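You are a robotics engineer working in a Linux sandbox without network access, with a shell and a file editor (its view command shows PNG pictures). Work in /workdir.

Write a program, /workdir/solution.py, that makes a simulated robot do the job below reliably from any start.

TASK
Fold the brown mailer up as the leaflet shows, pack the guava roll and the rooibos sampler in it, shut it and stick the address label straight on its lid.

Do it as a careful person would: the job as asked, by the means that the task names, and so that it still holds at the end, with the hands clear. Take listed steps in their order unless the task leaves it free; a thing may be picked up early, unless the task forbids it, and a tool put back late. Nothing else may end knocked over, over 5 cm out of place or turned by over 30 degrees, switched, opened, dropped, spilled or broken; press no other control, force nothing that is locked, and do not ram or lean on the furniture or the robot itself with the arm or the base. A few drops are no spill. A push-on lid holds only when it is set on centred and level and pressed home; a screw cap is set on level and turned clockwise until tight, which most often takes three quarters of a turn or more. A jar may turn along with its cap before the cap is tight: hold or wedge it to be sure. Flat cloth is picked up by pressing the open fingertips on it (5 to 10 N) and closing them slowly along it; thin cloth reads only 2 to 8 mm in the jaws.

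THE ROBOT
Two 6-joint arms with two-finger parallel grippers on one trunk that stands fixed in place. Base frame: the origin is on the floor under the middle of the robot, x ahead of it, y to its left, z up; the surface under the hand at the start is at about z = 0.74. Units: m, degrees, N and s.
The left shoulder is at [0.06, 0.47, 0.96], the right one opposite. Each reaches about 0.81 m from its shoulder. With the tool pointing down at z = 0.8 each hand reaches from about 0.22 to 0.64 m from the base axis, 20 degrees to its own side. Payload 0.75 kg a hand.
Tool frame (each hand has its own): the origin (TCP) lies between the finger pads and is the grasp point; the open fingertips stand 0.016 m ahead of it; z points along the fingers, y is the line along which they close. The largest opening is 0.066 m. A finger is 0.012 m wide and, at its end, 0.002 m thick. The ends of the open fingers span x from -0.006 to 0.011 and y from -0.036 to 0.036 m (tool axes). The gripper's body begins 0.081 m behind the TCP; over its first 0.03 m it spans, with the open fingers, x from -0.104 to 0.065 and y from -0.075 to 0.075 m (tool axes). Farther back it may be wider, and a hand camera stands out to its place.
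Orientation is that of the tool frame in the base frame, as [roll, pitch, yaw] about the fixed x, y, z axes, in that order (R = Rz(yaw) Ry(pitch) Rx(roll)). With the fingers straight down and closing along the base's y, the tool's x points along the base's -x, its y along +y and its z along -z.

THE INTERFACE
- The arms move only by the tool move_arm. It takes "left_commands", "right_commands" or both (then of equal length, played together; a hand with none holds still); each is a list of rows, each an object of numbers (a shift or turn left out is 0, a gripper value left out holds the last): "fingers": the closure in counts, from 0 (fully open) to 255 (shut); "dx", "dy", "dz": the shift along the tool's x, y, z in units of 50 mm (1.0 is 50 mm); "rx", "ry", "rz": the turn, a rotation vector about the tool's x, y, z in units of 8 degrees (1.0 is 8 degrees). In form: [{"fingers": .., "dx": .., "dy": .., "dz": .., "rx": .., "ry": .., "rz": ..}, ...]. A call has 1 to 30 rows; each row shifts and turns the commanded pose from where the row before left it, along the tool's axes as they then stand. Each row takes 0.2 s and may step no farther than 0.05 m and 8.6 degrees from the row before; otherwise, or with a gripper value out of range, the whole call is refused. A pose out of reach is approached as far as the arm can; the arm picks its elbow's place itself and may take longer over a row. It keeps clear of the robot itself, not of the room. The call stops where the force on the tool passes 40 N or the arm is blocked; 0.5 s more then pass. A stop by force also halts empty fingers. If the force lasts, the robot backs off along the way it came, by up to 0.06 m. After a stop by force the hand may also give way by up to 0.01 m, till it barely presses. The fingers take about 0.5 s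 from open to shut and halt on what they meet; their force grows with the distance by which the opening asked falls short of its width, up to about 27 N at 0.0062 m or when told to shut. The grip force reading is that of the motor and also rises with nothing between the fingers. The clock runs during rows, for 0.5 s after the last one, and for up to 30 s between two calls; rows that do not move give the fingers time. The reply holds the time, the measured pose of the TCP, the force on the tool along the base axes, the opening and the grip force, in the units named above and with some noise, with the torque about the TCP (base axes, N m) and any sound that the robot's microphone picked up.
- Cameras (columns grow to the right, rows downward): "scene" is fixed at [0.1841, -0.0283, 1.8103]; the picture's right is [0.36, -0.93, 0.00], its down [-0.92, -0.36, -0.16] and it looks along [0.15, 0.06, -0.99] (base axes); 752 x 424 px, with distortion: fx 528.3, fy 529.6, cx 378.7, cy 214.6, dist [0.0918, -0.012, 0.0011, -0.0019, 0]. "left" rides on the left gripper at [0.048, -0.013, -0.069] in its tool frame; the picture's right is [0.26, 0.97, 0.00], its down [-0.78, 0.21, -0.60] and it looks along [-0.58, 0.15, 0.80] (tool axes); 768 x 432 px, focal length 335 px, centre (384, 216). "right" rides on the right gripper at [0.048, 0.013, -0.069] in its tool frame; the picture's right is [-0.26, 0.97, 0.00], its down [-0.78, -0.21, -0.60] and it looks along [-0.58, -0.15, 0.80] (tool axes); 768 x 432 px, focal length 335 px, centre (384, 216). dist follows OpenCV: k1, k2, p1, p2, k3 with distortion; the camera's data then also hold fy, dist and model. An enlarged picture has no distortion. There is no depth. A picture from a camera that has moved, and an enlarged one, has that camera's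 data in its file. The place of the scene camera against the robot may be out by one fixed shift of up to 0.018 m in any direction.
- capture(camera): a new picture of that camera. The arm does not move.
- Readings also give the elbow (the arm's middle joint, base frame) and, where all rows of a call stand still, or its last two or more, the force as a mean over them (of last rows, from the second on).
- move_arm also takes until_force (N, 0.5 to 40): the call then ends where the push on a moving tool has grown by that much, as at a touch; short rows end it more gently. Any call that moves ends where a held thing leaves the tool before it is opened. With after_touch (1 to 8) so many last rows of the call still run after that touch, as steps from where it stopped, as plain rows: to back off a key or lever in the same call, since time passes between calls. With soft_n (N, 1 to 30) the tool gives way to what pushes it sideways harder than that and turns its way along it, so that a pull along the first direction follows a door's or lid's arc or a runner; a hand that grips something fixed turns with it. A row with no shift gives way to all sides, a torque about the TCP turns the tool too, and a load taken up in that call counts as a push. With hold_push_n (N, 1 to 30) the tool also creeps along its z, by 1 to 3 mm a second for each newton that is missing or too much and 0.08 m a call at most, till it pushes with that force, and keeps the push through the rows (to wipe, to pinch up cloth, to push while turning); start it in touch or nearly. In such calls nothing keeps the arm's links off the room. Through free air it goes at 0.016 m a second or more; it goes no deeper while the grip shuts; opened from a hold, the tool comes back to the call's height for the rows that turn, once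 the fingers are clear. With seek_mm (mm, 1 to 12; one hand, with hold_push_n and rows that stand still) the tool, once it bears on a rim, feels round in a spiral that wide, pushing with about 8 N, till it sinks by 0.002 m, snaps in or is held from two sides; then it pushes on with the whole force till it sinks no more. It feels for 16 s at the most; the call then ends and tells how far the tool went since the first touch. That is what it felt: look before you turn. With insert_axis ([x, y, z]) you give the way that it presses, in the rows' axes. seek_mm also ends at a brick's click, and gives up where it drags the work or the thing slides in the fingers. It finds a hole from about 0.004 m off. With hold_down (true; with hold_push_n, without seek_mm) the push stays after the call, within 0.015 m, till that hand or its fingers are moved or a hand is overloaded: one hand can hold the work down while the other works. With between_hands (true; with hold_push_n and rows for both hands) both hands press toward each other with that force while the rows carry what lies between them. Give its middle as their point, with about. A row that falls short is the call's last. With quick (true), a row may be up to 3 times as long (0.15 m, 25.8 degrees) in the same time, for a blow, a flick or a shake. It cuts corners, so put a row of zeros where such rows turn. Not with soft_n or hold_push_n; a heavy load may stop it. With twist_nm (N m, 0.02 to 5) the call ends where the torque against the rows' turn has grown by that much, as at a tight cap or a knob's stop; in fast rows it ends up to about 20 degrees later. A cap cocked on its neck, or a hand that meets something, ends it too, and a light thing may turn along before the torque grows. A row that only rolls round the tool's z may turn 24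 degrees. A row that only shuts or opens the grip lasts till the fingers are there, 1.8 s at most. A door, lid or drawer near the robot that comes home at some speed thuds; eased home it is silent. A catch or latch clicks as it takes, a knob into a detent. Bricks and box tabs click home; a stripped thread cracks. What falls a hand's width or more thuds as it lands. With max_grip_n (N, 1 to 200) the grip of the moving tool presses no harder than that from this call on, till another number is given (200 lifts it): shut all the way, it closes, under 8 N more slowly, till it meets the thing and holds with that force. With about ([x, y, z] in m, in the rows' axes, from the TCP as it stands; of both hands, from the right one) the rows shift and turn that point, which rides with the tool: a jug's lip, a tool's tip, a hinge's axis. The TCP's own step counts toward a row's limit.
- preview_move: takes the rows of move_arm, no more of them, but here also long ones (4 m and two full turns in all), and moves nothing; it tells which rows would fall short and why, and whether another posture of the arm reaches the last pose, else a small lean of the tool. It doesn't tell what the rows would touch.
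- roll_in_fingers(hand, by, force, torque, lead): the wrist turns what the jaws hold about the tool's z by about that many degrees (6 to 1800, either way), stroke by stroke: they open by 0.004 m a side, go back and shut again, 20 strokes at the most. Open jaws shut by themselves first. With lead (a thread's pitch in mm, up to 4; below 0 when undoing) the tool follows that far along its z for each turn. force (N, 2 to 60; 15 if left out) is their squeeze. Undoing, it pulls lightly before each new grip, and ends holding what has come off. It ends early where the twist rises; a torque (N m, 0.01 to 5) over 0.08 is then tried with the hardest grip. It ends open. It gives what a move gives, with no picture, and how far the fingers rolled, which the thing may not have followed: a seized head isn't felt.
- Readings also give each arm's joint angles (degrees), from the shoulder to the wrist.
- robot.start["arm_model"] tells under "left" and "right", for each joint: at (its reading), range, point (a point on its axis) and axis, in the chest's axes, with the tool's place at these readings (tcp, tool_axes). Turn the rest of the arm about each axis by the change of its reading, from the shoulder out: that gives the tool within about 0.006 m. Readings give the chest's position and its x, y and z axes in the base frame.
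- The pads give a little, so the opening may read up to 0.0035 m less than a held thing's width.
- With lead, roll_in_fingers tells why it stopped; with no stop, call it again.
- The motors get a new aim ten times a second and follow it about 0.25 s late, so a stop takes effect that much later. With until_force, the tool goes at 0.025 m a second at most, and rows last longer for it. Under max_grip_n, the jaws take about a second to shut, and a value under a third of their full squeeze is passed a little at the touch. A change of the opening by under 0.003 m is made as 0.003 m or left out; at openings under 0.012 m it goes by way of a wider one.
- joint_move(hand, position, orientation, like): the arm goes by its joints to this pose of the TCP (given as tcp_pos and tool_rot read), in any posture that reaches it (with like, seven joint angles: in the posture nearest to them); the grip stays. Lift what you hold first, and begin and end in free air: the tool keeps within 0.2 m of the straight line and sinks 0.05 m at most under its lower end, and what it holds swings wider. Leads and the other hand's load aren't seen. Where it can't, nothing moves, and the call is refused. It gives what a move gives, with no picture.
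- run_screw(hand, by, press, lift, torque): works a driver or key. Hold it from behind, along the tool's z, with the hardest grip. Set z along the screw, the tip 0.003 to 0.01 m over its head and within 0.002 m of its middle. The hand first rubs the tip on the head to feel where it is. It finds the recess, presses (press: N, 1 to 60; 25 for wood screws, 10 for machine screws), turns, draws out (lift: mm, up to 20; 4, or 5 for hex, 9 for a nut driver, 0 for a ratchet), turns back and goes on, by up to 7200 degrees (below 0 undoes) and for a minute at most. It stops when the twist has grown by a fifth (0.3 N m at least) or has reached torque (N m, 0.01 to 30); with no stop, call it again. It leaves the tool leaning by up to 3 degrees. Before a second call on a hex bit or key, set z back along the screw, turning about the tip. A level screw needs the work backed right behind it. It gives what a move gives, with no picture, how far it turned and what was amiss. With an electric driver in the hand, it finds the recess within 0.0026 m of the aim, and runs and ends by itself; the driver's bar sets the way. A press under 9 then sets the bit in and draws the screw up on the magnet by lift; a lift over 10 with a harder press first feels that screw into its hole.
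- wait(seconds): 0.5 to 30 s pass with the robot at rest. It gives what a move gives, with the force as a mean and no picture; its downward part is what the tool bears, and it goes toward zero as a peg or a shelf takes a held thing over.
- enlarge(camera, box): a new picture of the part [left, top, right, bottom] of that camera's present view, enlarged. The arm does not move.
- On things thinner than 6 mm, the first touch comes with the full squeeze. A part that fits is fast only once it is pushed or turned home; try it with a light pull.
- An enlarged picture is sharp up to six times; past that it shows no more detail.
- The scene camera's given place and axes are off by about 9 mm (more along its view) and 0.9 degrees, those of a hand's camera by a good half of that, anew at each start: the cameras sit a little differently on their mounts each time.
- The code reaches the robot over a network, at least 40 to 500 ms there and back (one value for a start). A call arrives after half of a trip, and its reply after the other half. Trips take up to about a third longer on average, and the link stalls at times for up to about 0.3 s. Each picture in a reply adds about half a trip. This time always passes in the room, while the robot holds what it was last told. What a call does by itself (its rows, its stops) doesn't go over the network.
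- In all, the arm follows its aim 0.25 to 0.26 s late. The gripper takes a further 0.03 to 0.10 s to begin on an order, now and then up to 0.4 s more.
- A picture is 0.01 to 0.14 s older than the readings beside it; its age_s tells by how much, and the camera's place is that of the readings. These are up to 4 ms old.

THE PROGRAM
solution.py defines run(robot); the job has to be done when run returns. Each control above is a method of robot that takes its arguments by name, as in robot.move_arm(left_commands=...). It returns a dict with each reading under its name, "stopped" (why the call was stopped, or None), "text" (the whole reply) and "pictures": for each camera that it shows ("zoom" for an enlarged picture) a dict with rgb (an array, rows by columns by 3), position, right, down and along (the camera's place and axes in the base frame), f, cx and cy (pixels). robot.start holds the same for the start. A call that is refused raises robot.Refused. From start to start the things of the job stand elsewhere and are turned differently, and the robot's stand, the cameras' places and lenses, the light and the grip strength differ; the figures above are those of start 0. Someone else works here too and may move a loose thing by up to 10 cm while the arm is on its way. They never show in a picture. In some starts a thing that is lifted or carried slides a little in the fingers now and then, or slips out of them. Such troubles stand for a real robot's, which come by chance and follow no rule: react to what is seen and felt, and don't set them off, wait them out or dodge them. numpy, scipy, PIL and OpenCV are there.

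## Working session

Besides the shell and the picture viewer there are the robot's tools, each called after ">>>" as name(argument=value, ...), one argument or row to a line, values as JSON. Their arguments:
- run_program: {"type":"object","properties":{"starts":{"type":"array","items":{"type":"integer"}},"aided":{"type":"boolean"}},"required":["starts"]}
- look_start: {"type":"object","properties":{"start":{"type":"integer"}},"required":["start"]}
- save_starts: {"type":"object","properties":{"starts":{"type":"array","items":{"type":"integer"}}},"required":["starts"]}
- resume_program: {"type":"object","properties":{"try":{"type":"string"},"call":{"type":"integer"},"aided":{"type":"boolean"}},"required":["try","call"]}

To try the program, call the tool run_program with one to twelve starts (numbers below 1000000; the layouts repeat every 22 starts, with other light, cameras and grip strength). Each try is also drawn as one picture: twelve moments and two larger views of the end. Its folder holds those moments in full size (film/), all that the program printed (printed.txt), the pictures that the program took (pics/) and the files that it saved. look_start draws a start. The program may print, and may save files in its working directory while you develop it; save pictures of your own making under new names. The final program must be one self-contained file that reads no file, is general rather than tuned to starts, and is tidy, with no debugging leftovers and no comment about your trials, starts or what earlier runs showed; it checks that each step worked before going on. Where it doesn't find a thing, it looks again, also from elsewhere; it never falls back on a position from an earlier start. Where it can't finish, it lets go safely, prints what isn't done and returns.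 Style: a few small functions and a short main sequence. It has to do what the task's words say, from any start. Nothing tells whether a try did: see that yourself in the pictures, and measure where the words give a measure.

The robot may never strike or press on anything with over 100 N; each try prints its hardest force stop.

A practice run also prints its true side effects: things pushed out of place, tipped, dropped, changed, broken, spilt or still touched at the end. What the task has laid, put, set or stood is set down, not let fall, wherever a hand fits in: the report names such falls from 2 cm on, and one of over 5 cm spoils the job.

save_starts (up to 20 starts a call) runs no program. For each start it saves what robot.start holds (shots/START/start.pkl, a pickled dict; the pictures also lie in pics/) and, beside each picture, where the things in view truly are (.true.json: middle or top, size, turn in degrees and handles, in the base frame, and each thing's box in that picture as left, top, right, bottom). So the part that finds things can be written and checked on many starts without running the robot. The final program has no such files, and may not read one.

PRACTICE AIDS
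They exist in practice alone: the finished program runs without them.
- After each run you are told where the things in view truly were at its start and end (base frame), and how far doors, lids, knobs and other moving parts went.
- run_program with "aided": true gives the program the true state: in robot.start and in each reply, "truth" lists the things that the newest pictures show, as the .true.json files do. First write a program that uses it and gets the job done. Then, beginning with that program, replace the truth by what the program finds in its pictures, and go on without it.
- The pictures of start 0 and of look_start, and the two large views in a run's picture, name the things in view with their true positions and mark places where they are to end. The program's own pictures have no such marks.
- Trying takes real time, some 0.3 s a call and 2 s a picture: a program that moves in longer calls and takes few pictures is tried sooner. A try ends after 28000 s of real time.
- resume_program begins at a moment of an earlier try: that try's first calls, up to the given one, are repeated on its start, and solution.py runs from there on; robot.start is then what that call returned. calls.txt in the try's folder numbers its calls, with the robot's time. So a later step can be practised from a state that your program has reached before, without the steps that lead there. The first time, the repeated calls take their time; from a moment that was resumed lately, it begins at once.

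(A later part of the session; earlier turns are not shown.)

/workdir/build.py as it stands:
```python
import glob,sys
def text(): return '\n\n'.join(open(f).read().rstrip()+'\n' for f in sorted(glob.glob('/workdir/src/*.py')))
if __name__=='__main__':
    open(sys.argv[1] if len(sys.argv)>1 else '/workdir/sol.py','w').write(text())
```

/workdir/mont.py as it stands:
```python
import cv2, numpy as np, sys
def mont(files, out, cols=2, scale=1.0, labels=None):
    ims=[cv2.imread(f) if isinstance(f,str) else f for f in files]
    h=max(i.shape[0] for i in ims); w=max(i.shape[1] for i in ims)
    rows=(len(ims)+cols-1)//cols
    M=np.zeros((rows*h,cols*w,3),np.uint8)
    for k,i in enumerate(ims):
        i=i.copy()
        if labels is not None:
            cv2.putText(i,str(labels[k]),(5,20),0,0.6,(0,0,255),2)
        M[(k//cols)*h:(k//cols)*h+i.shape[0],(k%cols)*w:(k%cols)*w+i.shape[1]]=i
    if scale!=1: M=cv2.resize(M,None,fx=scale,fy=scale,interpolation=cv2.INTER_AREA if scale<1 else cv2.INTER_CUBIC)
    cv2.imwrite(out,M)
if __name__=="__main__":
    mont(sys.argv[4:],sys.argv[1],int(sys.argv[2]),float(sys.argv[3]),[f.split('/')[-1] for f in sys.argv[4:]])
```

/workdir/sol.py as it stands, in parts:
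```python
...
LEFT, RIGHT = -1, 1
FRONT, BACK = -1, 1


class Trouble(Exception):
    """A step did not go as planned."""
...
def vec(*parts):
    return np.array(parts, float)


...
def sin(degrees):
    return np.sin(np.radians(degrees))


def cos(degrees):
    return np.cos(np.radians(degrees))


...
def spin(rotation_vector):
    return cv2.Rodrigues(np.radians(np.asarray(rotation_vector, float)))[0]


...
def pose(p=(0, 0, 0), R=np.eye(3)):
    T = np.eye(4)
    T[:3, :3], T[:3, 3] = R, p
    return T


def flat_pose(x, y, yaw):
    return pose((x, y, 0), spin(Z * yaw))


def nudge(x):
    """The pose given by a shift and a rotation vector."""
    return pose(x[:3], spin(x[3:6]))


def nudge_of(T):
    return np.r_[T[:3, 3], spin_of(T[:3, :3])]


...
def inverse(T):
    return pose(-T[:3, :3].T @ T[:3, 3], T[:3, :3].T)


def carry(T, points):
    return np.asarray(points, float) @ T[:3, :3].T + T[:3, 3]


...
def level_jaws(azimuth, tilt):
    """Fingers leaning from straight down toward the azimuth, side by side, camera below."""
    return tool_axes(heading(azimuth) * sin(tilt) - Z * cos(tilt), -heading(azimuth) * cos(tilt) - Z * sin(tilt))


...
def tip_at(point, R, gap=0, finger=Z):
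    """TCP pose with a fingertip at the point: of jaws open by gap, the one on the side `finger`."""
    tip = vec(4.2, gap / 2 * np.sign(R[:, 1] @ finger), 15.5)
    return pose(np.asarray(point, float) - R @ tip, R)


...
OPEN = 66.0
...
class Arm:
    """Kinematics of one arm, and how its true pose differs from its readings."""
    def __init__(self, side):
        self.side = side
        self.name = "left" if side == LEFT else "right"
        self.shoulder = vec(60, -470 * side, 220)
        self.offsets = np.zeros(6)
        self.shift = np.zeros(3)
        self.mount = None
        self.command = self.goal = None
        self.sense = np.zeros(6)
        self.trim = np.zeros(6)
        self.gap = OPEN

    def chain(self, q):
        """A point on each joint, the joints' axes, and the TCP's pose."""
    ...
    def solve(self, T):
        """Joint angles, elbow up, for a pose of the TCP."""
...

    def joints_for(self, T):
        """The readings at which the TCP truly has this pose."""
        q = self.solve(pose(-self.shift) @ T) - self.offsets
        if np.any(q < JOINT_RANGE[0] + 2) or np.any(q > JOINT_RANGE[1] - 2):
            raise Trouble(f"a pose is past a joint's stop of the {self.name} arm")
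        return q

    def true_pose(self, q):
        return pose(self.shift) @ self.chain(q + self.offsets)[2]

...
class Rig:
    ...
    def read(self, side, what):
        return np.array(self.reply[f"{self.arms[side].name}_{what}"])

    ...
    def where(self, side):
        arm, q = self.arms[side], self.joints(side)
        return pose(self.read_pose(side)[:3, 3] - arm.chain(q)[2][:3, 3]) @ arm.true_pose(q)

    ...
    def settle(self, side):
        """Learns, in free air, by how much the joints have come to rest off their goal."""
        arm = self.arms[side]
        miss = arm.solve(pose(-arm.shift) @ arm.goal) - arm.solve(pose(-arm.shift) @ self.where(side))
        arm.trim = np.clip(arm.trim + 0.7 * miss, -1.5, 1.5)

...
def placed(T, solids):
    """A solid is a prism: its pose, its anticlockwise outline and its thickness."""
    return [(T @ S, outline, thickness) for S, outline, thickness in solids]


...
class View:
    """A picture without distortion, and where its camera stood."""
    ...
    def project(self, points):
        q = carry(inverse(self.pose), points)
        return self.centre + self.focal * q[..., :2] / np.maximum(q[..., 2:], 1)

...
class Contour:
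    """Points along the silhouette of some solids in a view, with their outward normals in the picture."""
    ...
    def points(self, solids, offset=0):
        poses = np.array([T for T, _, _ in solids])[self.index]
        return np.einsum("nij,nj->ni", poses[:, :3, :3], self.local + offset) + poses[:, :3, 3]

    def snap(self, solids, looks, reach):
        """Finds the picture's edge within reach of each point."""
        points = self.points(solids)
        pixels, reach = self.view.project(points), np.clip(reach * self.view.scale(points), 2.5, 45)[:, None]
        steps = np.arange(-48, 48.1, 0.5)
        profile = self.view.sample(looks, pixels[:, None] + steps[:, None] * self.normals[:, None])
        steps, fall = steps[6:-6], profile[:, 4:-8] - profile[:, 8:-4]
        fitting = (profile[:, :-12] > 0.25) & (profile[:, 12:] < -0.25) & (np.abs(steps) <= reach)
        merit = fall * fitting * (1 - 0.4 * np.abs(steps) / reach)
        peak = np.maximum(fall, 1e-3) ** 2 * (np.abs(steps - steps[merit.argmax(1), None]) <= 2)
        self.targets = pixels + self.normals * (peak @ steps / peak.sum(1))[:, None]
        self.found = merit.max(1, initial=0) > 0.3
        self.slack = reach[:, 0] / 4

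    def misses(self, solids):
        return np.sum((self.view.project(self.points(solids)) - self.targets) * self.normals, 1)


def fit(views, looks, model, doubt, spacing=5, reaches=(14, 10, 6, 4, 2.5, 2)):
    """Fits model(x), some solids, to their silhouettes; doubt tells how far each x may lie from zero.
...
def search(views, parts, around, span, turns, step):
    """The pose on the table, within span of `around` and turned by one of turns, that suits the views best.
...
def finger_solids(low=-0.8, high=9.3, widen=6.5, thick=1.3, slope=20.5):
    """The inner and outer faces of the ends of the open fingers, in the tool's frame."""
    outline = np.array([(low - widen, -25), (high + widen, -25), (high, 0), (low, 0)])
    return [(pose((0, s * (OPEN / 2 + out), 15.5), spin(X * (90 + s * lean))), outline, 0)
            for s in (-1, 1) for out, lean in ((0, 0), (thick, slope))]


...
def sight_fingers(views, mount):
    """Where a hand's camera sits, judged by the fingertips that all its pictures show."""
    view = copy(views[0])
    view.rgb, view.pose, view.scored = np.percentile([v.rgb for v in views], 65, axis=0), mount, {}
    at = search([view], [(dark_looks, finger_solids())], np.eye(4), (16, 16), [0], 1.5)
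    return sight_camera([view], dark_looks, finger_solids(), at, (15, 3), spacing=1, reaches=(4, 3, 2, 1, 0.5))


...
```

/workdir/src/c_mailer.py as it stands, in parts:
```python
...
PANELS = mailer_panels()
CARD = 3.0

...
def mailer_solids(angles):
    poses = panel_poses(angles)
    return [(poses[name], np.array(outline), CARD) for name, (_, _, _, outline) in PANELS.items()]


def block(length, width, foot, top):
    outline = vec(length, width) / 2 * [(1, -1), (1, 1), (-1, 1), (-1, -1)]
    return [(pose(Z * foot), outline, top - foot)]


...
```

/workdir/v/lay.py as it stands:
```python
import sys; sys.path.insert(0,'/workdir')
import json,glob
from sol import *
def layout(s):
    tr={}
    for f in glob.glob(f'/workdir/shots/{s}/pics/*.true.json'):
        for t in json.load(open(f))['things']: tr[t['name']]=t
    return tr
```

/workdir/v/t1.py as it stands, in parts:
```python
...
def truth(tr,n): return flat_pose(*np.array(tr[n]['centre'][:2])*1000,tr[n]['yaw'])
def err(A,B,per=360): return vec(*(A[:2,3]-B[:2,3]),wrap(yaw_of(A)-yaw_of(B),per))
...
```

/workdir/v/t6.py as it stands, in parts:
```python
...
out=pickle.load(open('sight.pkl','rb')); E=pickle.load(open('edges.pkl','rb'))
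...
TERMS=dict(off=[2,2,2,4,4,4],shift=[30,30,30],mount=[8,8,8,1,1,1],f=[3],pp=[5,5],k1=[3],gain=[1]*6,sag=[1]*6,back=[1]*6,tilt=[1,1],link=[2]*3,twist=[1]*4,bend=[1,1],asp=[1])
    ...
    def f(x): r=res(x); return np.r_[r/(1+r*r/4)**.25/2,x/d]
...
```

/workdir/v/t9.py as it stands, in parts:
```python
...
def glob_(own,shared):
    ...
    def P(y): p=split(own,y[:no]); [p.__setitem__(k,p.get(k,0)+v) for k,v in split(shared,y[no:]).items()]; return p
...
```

```bash
cd /workdir/v
cat > l3.py <<'E'
from t1 import *
from dev import project as dp
ims=[]
for s in range(22):
    src=s if s!=17 else 39
    p=pickle.load(open(f'/workdir/shots/{src}/start.pkl','rb'))['pictures']['scene']; tr=layout(src); k=3.6
    ys,xs=np.meshgrid(np.arange(640,-640,-k),np.arange(780,140,-k)); q=dp(p,np.c_[xs.ravel(),ys.ravel(),np.full(xs.size,740)]/1000).reshape(*xs.shape,2).astype(np.float32)
    im=cv2.remap(np.ascontiguousarray(p['rgb'][...,::-1]),q,None,1); f=lambda P:np.round(np.c_[(640-P[:,1])/k,(780-P[:,0])/k]).astype(np.int32)
    for n,sz in(('guava roll',(125,40)),('rooibos sampler',(95,46)),('label feeder',(120,118)),('address label',(60,82))):
        if n in tr: cv2.polylines(im,[f(carry(truth(tr,n),np.c_[block(*sz,0,1)[0][1],np.zeros(4)]))],True,(0,0,255))
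    for T,o,_ in mailer_solids({}): cv2.polylines(im,[f(carry(truth(tr,'brown mailer'),np.c_[o,np.zeros(len(o))]))],True,(0,255,255))
    for x in(300,400,500,600): cv2.line(im,(0,int((780-x)/k)),(8,int((780-x)/k)),(255,0,0))
    for y in(-400,-200,0,200,400): cv2.line(im,(int((640-y)/k),170),(int((640-y)/k),180),(255,255,255))
    ims.append(im); print(s,*[f"{n[:5]}({tr[n]['centre'][0]*1000:.0f},{tr[n]['centre'][1]*1000:.0f},{tr[n]['yaw']:.0f})" for n in sorted(tr) if not n.startswith(('brown mailer ','goal','label'))])
mont(ims,'a.png',4,1,list(range(22)))
E
python l3.py
```

```text
0 addre(528,-259,-108) brown(295,48,-63) dryer(662,338,101) guava(387,362,-71) rooib(238,340,-42)
1 addre(241,-460,-96) brown(311,-3,-95) guava(492,204,-67) rooib(326,305,-117)
2 addre(305,-417,-74) brown(355,-9,-117) guava(417,327,60) rooib(297,241,-104)
3 addre(339,-384,-103) brown(323,3,-118) guava(346,362,141) rooib(474,282,98)
4 addre(467,-257,-99) brown(293,30,-86) dryer(677,341,101) guava(242,323,-116) rooib(407,366,124)
5 addre(296,-539,-101) brown(284,-131,-119) guava(528,207,27) rooib(323,231,-140)
6 addre(262,-351,-118) brown(332,100,-110) guava(318,341,-151) rooib(519,345,66)
7 addre(300,-358,-107) brown(314,-19,-122) guava(468,294,-145) rooib(279,283,-88)
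8 addre(316,-405,-103) brown(337,-62,-100) guava(425,258,-74) rooib(285,239,54)
9 addre(274,-390,-89) brown(284,53,-93) guava(452,317,8) rooib(305,369,51)
10 addre(394,-295,-101) brown(296,21,-63) guava(424,383,47) rooib(241,420,83)
11 addre(325,-380,-110) brown(374,-88,-135) guava(558,133,-28) rooib(495,256,-71)
12 addre(295,-448,-99) brown(319,-140,-121) guava(534,146,-96) rooib(353,220,-41)
13 addre(249,-408,-100) brown(292,7,-102) guava(456,234,-87) rooib(330,359,-82)
14 addre(418,-438,-86) brown(355,-89,-128) guava(528,188,79) rooib(403,193,-127)
15 addre(334,-467,-70) brown(358,-125,-126) guava(376,262,-46) rooib(533,281,-148)
16 addre(507,-332,-92) brown(317,-5,-89) dryer(691,266,97) guava(370,349,83) rooib(518,340,93)
17 addre(299,-433,-87) brown(325,-55,-121) guava(546,155,113) rooib(430,278,-130)
18 addre(358,-407,-74) brown(287,-80,-113) guava(526,202,-165) rooib(305,228,-83)
19 addre(407,-339,-78) brown(295,-61,-73) guava(489,389,-117) rooib(238,302,-64)
20 addre(356,-339,-92) brown(318,61,-79) guava(366,344,62) rooib(503,347,-80)
21 addre(282,-319,-119) brown(325,-13,-91) guava(374,287,177) rooib(407,420,110)
```

View /workdir/v/a.png

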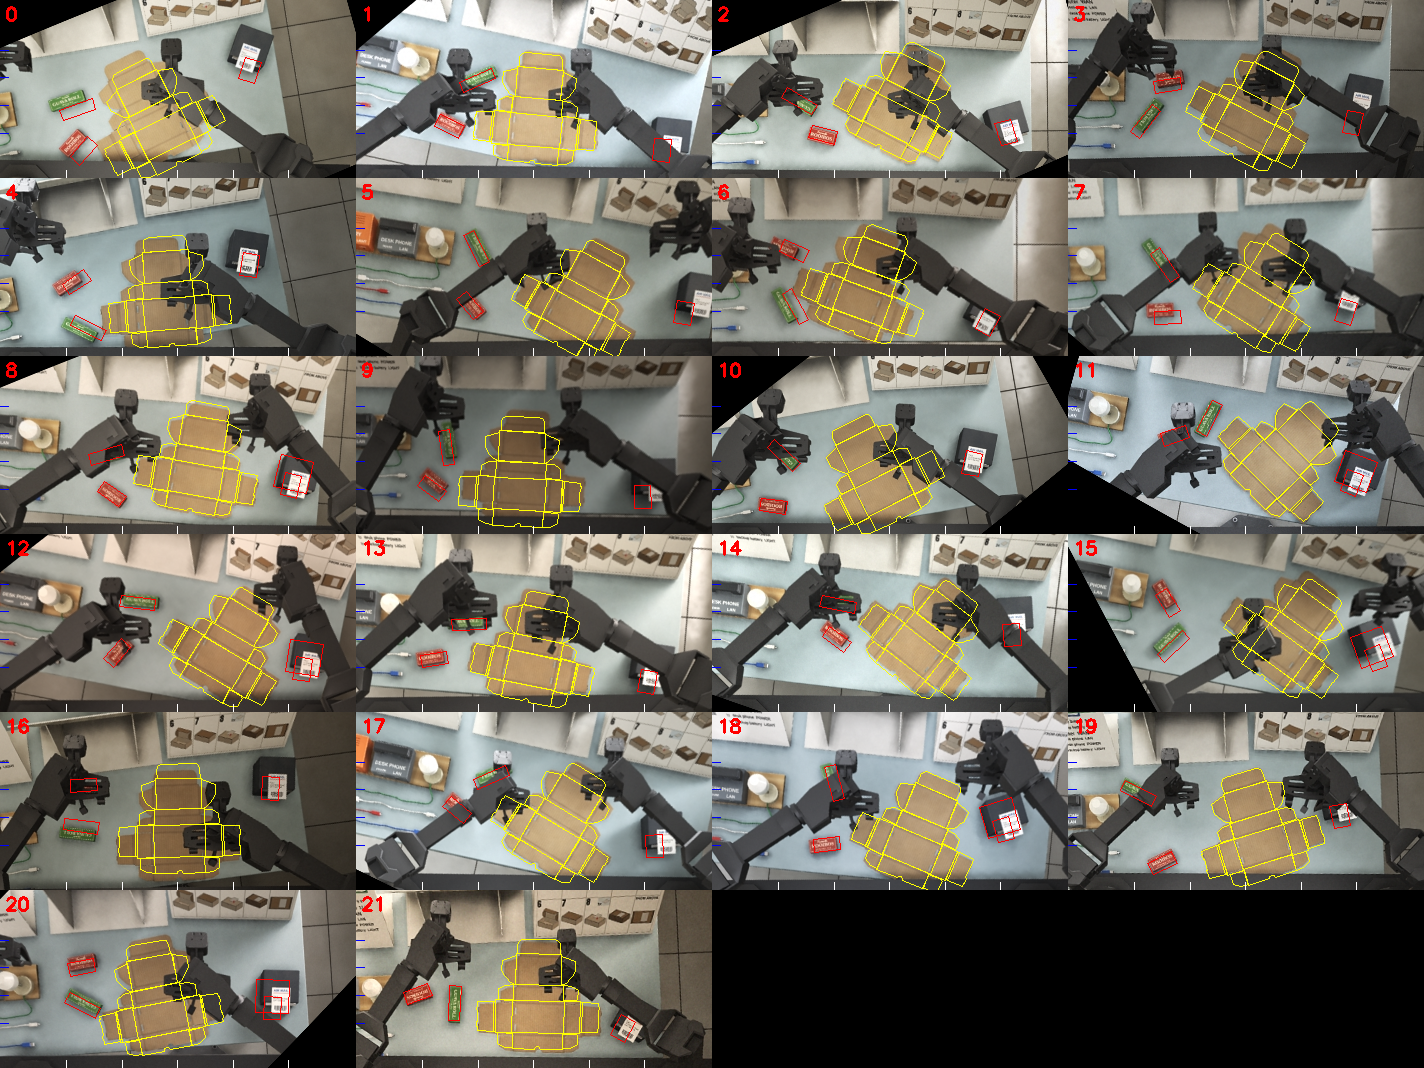

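```bash
cd /workdir; mkdir -p old; cp -r src old/src5; cp sol.py devh.py ops.py dry.py check.py old/; python - <<'E'
import re
p='src/b_arms.py'; t=open(p).read()
t=t.replace('''        self.offsets = np.zeros(6)
        self.shift = np.zeros(3)
        self.mount = None
''','''        self.joint_errors = np.zeros((3, 6))
        self.base = np.eye(4)
        self.mount = None
''')
t=t.replace('''    def joints_for(self, T):
        """The readings at which the TCP truly has this pose."""
        q = self.solve(pose(-self.shift) @ T) - self.offsets
        if''','''    def reading_errors(self, q):
        return np.sum(self.joint_errors * [np.ones(6), sin(2 * q), cos(2 * q)], 0)

    def readings_at(self, T):
        q = self.solve(inverse(self.base) @ T)
        return q - self.reading_errors(q - self.joint_errors[0])

    def joints_for(self, T):
        """The readings at which the TCP truly has this pose."""
        q = self.readings_at(T)
        if''')
t=t.replace("return pose(self.shift) @ self.chain(q + self.offsets)[2]","return self.base @ self.chain(q + self.reading_errors(q))[2]")
t=t.replace("miss = arm.solve(pose(-arm.shift) @ arm.goal) - arm.solve(pose(-arm.shift) @ self.where(side))","miss = arm.readings_at(arm.goal) - arm.readings_at(self.where(side))")
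open(p,'w').write(t)
p='src/c_mailer.py'; t=open(p).read(); t=t.replace("CARD = 3.0","CARD = 2.2"); open(p,'w').write(t)
p='src/d_seeing.py'; t=open(p).read(); t=t.replace("(peak @ steps / peak.sum(1))[:, None]","(peak @ steps / peak.sum(1) + 0.4)[:, None]"); open(p,'w').write(t)
E
python build.py sol.py; cd v; cat > t11.py <<'E'
import t9; from t9 import *
t9.sin=lambda q:np.sin(np.radians(q*2)); t9.cos=lambda q:np.cos(np.radians(q*2))
TERMS.update(ecc=[.3]*12,tilt=[.35]*2,mount=[4,4,5,.45,.45,.45],shift=[4,4,3],off=[1,.8,.8,3,1.2,2.2])
P=glob_(base+['tilt','ecc'],['bias','dz']); FV={}
for (s,k),p in P.items():
    S=[View(x['pic']) for x in pickle.load(open(f'/workdir/runs/057_start{s}/shots.pkl','rb')) if x['cam']==Arm(k).name]
    v=S[0]; v.rgb=np.percentile([w.rgb for w in S],65,axis=0); v.pose=out[s]['told'][k]@nudge(p['mount']); FV[s,k]=v
pickle.dump({k:(v.rgb.astype(np.float16),v.pose) for k,v in FV.items()},open('fing.pkl','wb'))
ims=[]
for key in((21,-1),(11,1),(9,-1)):
    v=FV[key]; M,cov,seen=sight_fingers([v],v.pose); print(key,nudge_of(inverse(v.pose)@M),seen); v.pose=M; c=Contour(v,finger_solids(),1); px=v.project(c.points(finger_solids()))
    for y in(-33,33):
        t=v.project(vec(4,y,8)).astype(int)-[55,45]; im=cv2.resize(np.clip((v.rgb[t[1]:t[1]+100,t[0]:t[0]+110,::-1]/255)**.6*255,0,255).astype(np.uint8),None,fx=4,fy=4,interpolation=cv2.INTER_CUBIC)
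        for q in px: cv2.circle(im,tuple(((q-t+.5)*4).astype(int).tolist()),1,(0,0,255),-1)
        ims.append(im)
mont(ims,'a.png',3)
E
python t11.py
```

```text
['tilt', 'ecc'] 840 [80 74 59 47 45 57 63 51 38 63 69 57 68 63] {'bias': array([-0.42]), 'dz': array([-0.89])}
(21, -1) [-1.6  -4.71 -2.42 -3.09  0.99 -0.06] 0.5153061224489796
(11, 1) [ 0.53 -5.56 -0.84 -3.55 -0.45  0.6 ] 0.47317073170731705
(9, -1) [-2.09 -5.99 -0.79 -3.26  1.16 -0.39] 0.5125628140703518
```

View /workdir/v/a.png

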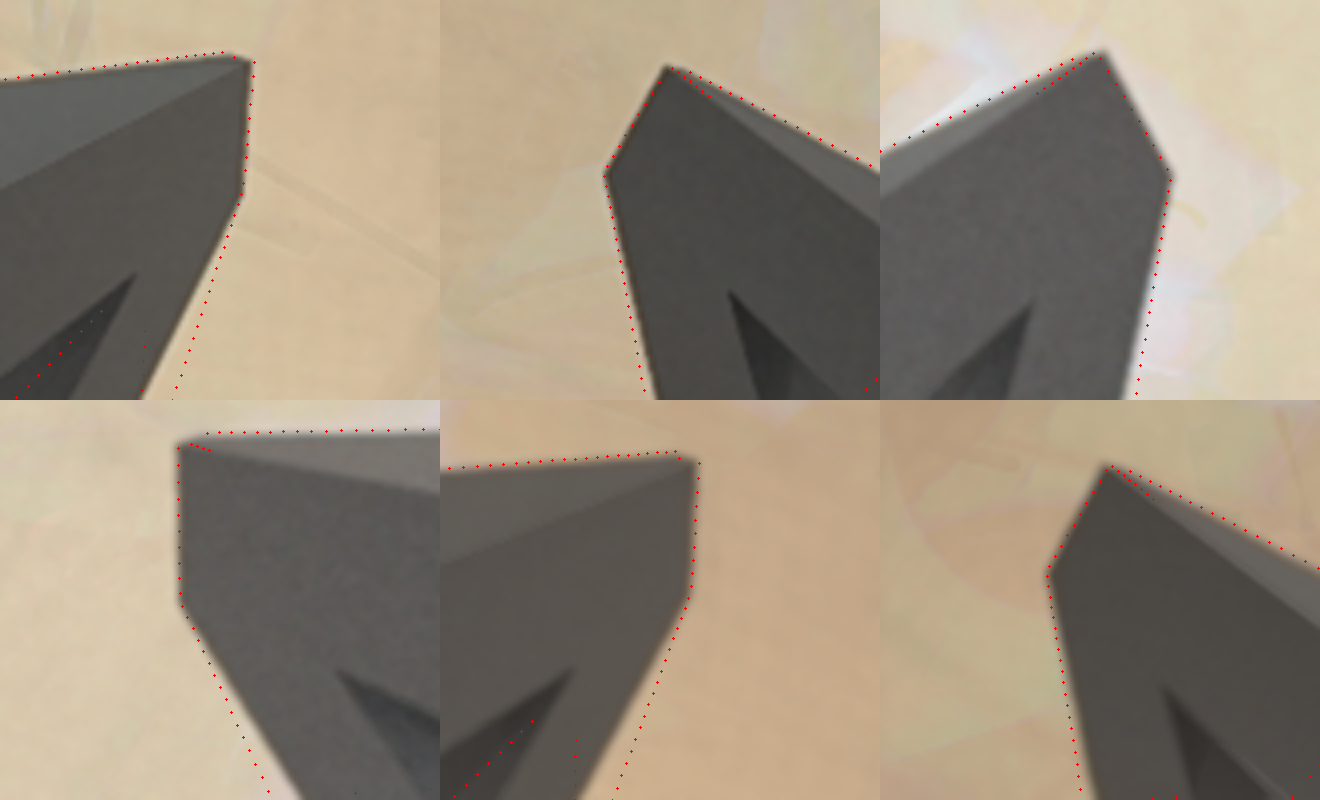

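```bash
cd /workdir/v; cat > t12.py <<'E'
from t1 import *
np.set_printoptions(precision=2)
FV={}
for k,(rgb,T) in pickle.load(open('fing.pkl','rb')).items():
    v=View.__new__(View); v.rgb=rgb.astype(np.float32); v.pose=T; v.focal=335.; v.centre=vec(383.5,215.5); v.scored={}; FV[k]=v
print(pickle.load(open('edges.pkl','rb'))[21,1][0]['f'])
def shape(p):
    low,high,w1,w2,thick,slope,z,half=p
    return [(pose((0,s*(half+out),z),spin(X*(90+s*lean))),np.array([(low-w1,-25),(high+w2,-25),(high,0),(low,0)]),0) for s in(-1,1) for out,lean in((0,0),(thick,slope))]
p0=vec(-.8,9.3,5,5,.5,20,15.5,33); dp=vec(1,1,4,4,1,4,.3,.3); dm=vec(1.2,1.2,1.2,.25,.25,.25,2); M0=[v.pose for v in FV.values()]
d=np.r_[dp,np.tile(dm,14)]; x=np.zeros(len(d))
def setp(x):
    for v,M,y in zip(FV.values(),M0,x[8:].reshape(14,7)): v.pose=pose(R=spin(Z*y[6]))@M@nudge(y)
    return shape(p0+x[:8])
for reach in(4,2,1,.5):
    S=setp(x); C=[Contour(v,S,1) for v in FV.values()]; [c.snap(S,dark_looks,reach) for c in C]
    def f(x): S=setp(x); r=np.hstack([c.misses(S)[c.found] for c in C])/.5; return np.r_[r/(1+r*r)**.25/2,x/d]
    x=least_squares(f,x,x_scale=d).x; print(p0+x[:8],np.sqrt(np.mean(f(x)**2)))
print(x[8:].reshape(14,7))
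E
python t12.py
```

```text
335.3
[-0.8   9.3   5.    5.   -0.04 21.25 14.99 32.07] 0.4837687958970703
[-0.8   9.3   5.    5.   -0.05 21.23 15.02 32.08] 0.4664873156810447
[-0.8   9.3   5.    5.   -0.05 21.21 15.03 32.08] 0.4628933411093641
[-0.8   9.3   5.    5.   -0.05 21.22 15.04 32.08] 0.45617265863624773
[[ 0.87  0.88 -0.32  0.07 -0.15 -0.14  0.28]
 [-0.35  1.66 -0.08  0.15  0.03  0.06  0.72]
 [ 0.73  0.46  1.61  0.13 -0.12 -0.12 -0.04]
 [-0.48  0.24  1.92  0.13  0.11  0.12  0.31]
 [ 0.58  0.2   1.05  0.1  -0.16 -0.15 -0.26]
 [-0.11  0.5   1.08  0.12  0.07  0.07  0.11]
 [ 0.63 -0.29  1.84  0.01 -0.13 -0.12  0.13]
 [-0.06  0.64 -0.13 -0.01  0.08  0.07  0.26]
 [ 0.64 -0.18  1.43  0.06 -0.18 -0.16 -0.05]
 [-0.65  0.19  1.58  0.1   0.12  0.13  0.4 ]
 [ 0.63  0.06  1.17  0.09 -0.12 -0.12  0.02]
 [-0.85 -0.22  1.2  -0.03  0.26  0.23  0.15]
 [ 0.58  0.83  0.29  0.1  -0.15 -0.15 -0.45]
 [-0.65  0.17  0.43  0.01  0.2   0.18 -0.01]]
```

```bash
cd /workdir/v; python - <<'E'
t=open('t12.py').read()
t=t.replace("    def f(x): S=setp(x); r=","    ends=lambda p,y:(p[0]+p[2]*y/25,p[1]-p[3]*y/25); TT=[(c.local[:,0]-ends(p0+x[:8],c.local[:,1])[0])/np.subtract(*ends(p0+x[:8],c.local[:,1])[::-1]) for c in C]\n    def f(x):\n      for c,t in zip(C,TT): a,b=ends(p0+x[:8],c.local[:,1]); c.local[:,0]=a+t*(b-a)\n      S=setp(x); r=").replace("dp=vec(1,1,","dp=vec(.3,.3,")
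open('t12.py','w').write(t)
E
python t12.py
```

```text
335.3
[-0.99  9.56  4.65  5.2  -0.11 19.93 15.41 32.46] 0.466377618611132
[-1.07  9.52  4.48  6.94 -0.11  9.13 15.63 32.61] 0.42785840394769414
[-1.    9.48  4.52  8.01 -0.09  1.53 15.69 32.62] 0.4422681730401983
[-0.88  9.39  4.69  8.21 -0.07  0.41 15.73 32.61] 0.4300635404312453
[[ 1.24  0.84 -1.34  0.06 -0.39 -0.35 -0.29]
 [-0.24  2.52 -1.21  0.48  0.02  0.07  1.5 ]
 [ 0.92  0.76  0.62  0.19 -0.3  -0.28 -0.95]
 [-0.7   0.67  0.84  0.33  0.24  0.24  0.86]
 [ 0.78  0.3   0.04  0.26 -0.27 -0.25 -0.64]
 [-0.23  1.13 -0.05  0.5   0.12  0.12  0.46]
 [ 0.89 -1.15  0.92 -0.33 -0.25 -0.22 -0.1 ]
 [-0.35  0.54 -1.23  0.03  0.18  0.16  0.51]
 [ 0.97 -0.25  0.48  0.14 -0.36 -0.32 -0.4 ]
 [-0.94  0.28  0.56  0.19  0.28  0.27  0.88]
 [ 0.93 -0.03  0.23  0.12 -0.29 -0.27 -0.42]
 [-1.14 -1.43  0.34 -0.61  0.42  0.35  0.33]
 [ 0.87  0.89 -0.69  0.07 -0.38 -0.35 -1.27]
 [-0.9  -0.29 -0.52 -0.12  0.32  0.28  0.27]]
```

```bash
cd /workdir; cat > src/e_calibration.py <<'E'
# ---------------------------------------------------------------- calibration

BLANK = mailer_solids({})
FINGERS = [(pose((0, s * 32.5, 15.4), spin(X * (90 + s * lean))), vec((-5.6, -25), (14.7, -25), (9.5, 0), (-1, 0)), 0)
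           for s in (-1, 1) for lean in (0, 20)]
ARM_DOUBT = np.r_[1, 0.8, 0.8, 3, 1.2, 2.2, [0.3] * 12, 3, 3, 2.5, 0.35, 0.35, 0.1, 4, 4, 5, 0.45, 0.45, 0.45]


def sight_camera(views, looks, solids, at, doubt, **options):
    """The pose of the camera of these views against solids seen near `at`, its covariance and the share seen."""
    camera = views[0].pose
    x, covariance, seen = fit(views, looks, lambda x: placed(camera @ inverse(camera @ nudge(x)) @ at, solids),
                              np.repeat(doubt, 3), **options)
    return inverse(at) @ camera @ nudge(x), covariance, seen


def fingertip_rays(mount):
    tips = carry(inverse(mount), [TIP - Y * OPEN / 2, TIP + Y * OPEN / 2])
    return np.ravel(tips[:, :2] / tips[:, 2:])


def sight_fingers(views, mount):
    """The directions in which a hand's camera sees its own open fingertips."""
    view = copy(views[0])
    view.rgb, view.pose, view.scored = np.percentile([v.rgb for v in views], 65, axis=0), mount, {}
    at = search([view], [(dark_looks, FINGERS)], np.eye(4), (16, 16), [0], 1.5)
    return fingertip_rays(sight_camera([view], dark_looks, FINGERS, at, (15, 3), spacing=1, reaches=(4, 3, 2, 1, 0.5))[0])


def sight_blank(view, near, **options):
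    """A camera's pose against the flat blank, and the matrix that whitens that pose's error."""
    camera, covariance, _ = sight_camera([view], card_looks, BLANK, near, (12, 4), **options)
    return camera, np.linalg.inv(np.linalg.cholesky(covariance + np.diag(np.repeat([0.25, 0.06], 3) ** 2)))


def adjust(arms, sightings, blanks):
    """Sets the arms' errors so as to explain all sightings; returns the blank's poses and each sighting's misfit.

    A sighting is an arm's side, its joint readings, which of the blank's poses it saw, and what sight_blank gave.
    """
    doubt = np.r_[ARM_DOUBT, ARM_DOUBT, [30, 30, 3] * len(blanks)]

    def explain(x):
        for arm, own in zip(arms.values(), x[:60].reshape(2, 5, 6)):
            arm.joint_errors, arm.base, arm.mount = own[:3], nudge(own[3]), arm.told_mount @ nudge(own[4])
            arm.base = pose(arm.shoulder) @ arm.base @ pose(-arm.shoulder)
        places = [T @ flat_pose(*step) for T, step in zip(blanks, x[60:].reshape(-1, 3))]
        return places, [weight @ nudge_of(inverse(places[k] @ camera) @ arms[s].true_pose(q) @ arms[s].mount)
                        for s, q, k, camera, weight in sightings]

    def residuals(x):
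        views = [r / (1 + r @ r / 20) ** 0.25 for r in explain(x)[1]]
        tips = [(fingertip_rays(arm.mount) - arm.tip_rays) / 0.002 for arm in arms.values() if arm.tip_rays is not None]
        return np.hstack(views + tips + [x / doubt])

    places, misfits = explain(least_squares(residuals, 0 * doubt, x_scale=doubt, ftol=1e-4, method="lm").x)
    return places, np.linalg.norm(misfits, axis=1)
E
python - <<'E'
p='src/b_arms.py'; t=open(p).read()
t=t.replace("self.mount = None","self.mount = self.told_mount = self.tip_rays = None")
open(p,'w').write(t)
p='src/a_geometry.py'; t=open(p).read()
t=t.replace("FRONT, BACK = -1, 1\n","FRONT, BACK = -1, 1\nSIDES = LEFT, RIGHT\nTIP = np.array([4.2, 0.0, 15.5])  # the end of the shut fingers, in the tool's frame\n").replace("tip = vec(4.2, gap / 2 * np.sign(R[:, 1] @ finger), 15.5)","tip = TIP + Y * gap / 2 * np.sign(R[:, 1] @ finger)")
open(p,'w').write(t)
E
python build.py sol.py; cd v; cat > t3.py <<'E'
from t1 import *
def cal(s,skip=(),verbose=True):
    S=pickle.load(open(f'/workdir/runs/057_start{s}/shots.pkl','rb')); v=View(S[2]['pic']); tr=S[1]['truth']
    B=search([v],[(card_looks,BLANK)],flat_pose(340,0,-90),(140,250),range(-70,71,4),10); B=B@flat_pose(*fit([v],card_looks,lambda x:placed(B@flat_pose(*x),BLANK),(20,20,8))[0])
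    arms={k:Arm(k) for k in(-1,1)}; D={k:[x for x in S if x['cam']==arms[k].name] for k in arms}; V={k:[View(x['pic']) for x in D[k]] for k in arms}
    for k,a in arms.items(): a.mount=a.told_mount=inverse(D[k][0]['read'])@V[k][0].pose
    for rnd in range(2):
        G=[]
        for k in arms:
            if rnd: arms[k].tip_rays=sight_fingers([v for i,v in enumerate(V[k]) if i not in skip],arms[k].mount)
            for i,(x,v) in enumerate(zip(D[k],V[k])):
                if i in skip: continue
                q=arms[k].solve(x['read']); v.pose=arms[k].true_pose(q)@arms[k].mount
                at=B if rnd else search([v],[(card_looks,BLANK)],B,(70,70),range(-9,10,3),7)
                G.append((k,q,0,*sight_blank(v,at,**({'reaches':(5,3,2,1.5)} if rnd else {}))))
        (B,),m=adjust(arms,G,[B])
    if verbose:
        print(s,err(B,truth(tr,'brown mailer')),'mis',m)
        for k,a in arms.items(): print('  ',a.joint_errors[0],nudge_of(pose(-a.shoulder)@a.base@pose(a.shoulder)),nudge_of(inverse(a.told_mount)@a.mount),'tips',(fingertip_rays(a.mount)-a.tip_rays)*335)
    return arms,B,G,V
if __name__=='__main__':
  for s in(21,17,44,5,9,11,2):
    t=time.time(); A,B,_,_=cal(s); t=time.time()-t
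    for skip in((1,2,3,6),(0,4,5,7)):
        A2,B2,_,_=cal(s,skip,False)
        print('   half',*[carry(inverse(B2)@A2[k].true_pose(A[k].joints_for(B@tip_at((k*125,40,0),level_jaws(90+90*k,30)))),TIP)-[k*125,40,0] for k in A])
  print(t)
E
python t3.py
```

```text
21 [ 0.9  2.  -0.3] mis [2.8 1.9 1.8 2.3 1.4 0.7 1.5 1.9 1.6 2.6 2.  1.8 1.5 1.1 1.9 1.5]
   [ 1.  -0.1  0.1 -3.8 -0.3 -1.2] [-0.3 -1.7 -0.1  0.1 -0.  -0. ] [-3.1 -0.6 -0.3 -0.2 -0.3  0.1] tips [ 0.2 -0.   0.6  0.4]
   [ 0.5 -0.   0.1 -1.2 -0.4 -2.9] [ 0.3  1.7 -0.6  0.1 -0.1  0. ] [-3.6 -4.8 -6.1 -0.3  0.1  0.5] tips [-0.5  0.3 -0.3  0.7]
   half [-1.1  0.8 -0.6] [ 0.1 -0.5  0.4]
   half [-0.1 -0.9 -0.6] [ 0.3 -0.4 -0.8]
17 [-1.2  1.8  0.5] mis [0.8 1.6 0.8 0.9 1.7 0.8 0.7 1.2 1.4 0.8 1.  0.7 1.2 0.4 0.4 1.2]
   [ 0.6 -0.1  0.3 -3.   0.9  0.3] [ 0.2 -3.   0.6  0.3  0.  -0. ] [-3.3 -1.8 -6.6  0.4 -0.1 -0.1] tips [0.6 0.2 0.2 0. ]
   [ 1.  -0.   0.1 -3.1 -0.2  4.1] [-0.2  3.   0.4 -0.3 -0.1  0. ] [-2.1 -0.1 -7.4 -0.6  0.1  0.5] tips [-0.1 -0.  -0.3  0.2]
   half [-0.6  0.1 -0. ] [-1.3 -0.7  0.2]
   half [ 0.4 -0.3  0.3] [-0.2 -0.9  0.1]
44 [-2.6 -0.4  0.1] mis [1.3 1.2 0.9 1.  1.1 0.6 0.9 1.3 0.5 1.3 1.4 0.5 0.6 0.6 0.7 0.6]
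   [-0.9 -0.2  0.3  1.9  1.3 -2.4] [ 1.3 -0.6  0.5 -0.1  0.2  0. ] [ 2.4 -0.1  4.1 -0.3  0.1 -0.2] tips [ 0.2  0.2  0.2 -0.2]
   [ 1.5 -0.1 -0.1 -4.  -0.2 -1.2] [-1.3  0.6 -0.8 -0.   0.3  0. ] [-6.4 -0.8 -1.4 -0.1  0.3  0.2] tips [-0.   0.  -0.1  0.1]
   half [ 0.1 -0.2 -0.2] [-0.  -0.1 -0.4]
   half [-0.8  0.4 -0.2] [-0.2 -0.2  0. ]
5 [ 1.6 -2.9  0.1] mis [2.6 1.2 1.  1.1 0.9 0.9 1.5 1.6 2.3 0.5 0.8 1.5 1.3 1.1 0.8 1.2]
   [-1.5 -0.4  0.1  6.  -1.   1.6] [ 0.2  4.4 -0.5 -0.5  0.1  0. ] [ 3.1  5.2 -0.   0.3 -0.2 -0.2] tips [ 0.5  0.   0.  -0.1]
   [-1.1 -0.2 -0.4  2.6  0.5 -1.1] [-0.2 -4.4 -1.1  0.3  0.4 -0. ] [-5.8  5.1 -6.5 -0.1 -0.1  0.2] tips [-0.2 -0.1  0.2  0. ]
   half [ 0.  -3.8 -4.9] [2.3 1.1 0.1]
   half [ 0.4 -0.4 -0.4] [-0.3  1.1  0.5]
9 [-3.5 -3.3 -0.2] mis [1.3 1.8 0.5 0.6 1.3 0.7 0.8 1.5 1.2 0.6 1.6 0.9 1.5 1.2 1.2 0.5]
   [-0.   0.2  0.4  0.4  0.4 -2.4] [ 0.8 -1.4  0.8  0.1 -0.4  0. ] [-0.3  2.2  0.4  0.1 -0.1 -0.1] tips [ 0.1 -0.1  0.2 -0.1]
   [ 1.4 -0.1 -0.1 -4.7  1.2 -2.4] [-0.8  1.4 -0.8 -0.2  0.2  0. ] [-1.2  1.8 -4.3 -0.4 -0.6 -0.3] tips [-0.3 -0.1 -0.4  0.2]
   half [-0.3  0.6 -0.4] [0.7 0.4 0.2]
   half [ 0.1 -1.3 -0.3] [ 0.3 -0.7 -0.1]
11 [-5.1  0.4 -0.6] mis [1.6 2.  1.1 1.4 1.  0.8 1.  1.4 1.7 0.9 0.8 1.8 1.4 0.7 1.2 1.6]
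   [ 0.3 -0.  -0.2 -0.5  0.7  1.7] [-1.   1.8 -1.   0.2 -0.1 -0. ] [-0.2  2.  -3.  -0.2  0.5  0.2] tips [ 0.5  0.1  0.1 -0.1]
   [-1.6 -0.3  0.6  4.6  1.7  0.4] [ 1.  -1.8  0.2  0.2 -0.1 -0. ] [-2.2  2.7 12.3  0.2  0.3  0.5] tips [-0.2 -0.1 -0.2  0. ]Traceback (most recent call last):
  File "/workdir/v/t3.py", line 26, in <module>
    print('   half',*[carry(inverse(B2)@A2[k].true_pose(A[k].joints_for(B@tip_at((k*125,40,0),level_jaws(90+90*k,30)))),TIP)-[k*125,40,0] for k in A])
                                                        ~~~~~~~~~~~~~~~^^^^^^^^^^^^^^^^^^^^^^^^^^^^^^^^^^^^^^^^^^^^^^^
  File "/workdir/sol.py", line 192, in joints_for
    q = self.readings_at(T)
  File "/workdir/sol.py", line 187, in readings_at
    q = self.solve(inverse(self.base) @ T)
  File "/workdir/sol.py", line 170, in solve
    raise Trouble(f"a pose is out of the {self.name} arm's reach")
sol.Trouble: a pose is out of the left arm's reach
```

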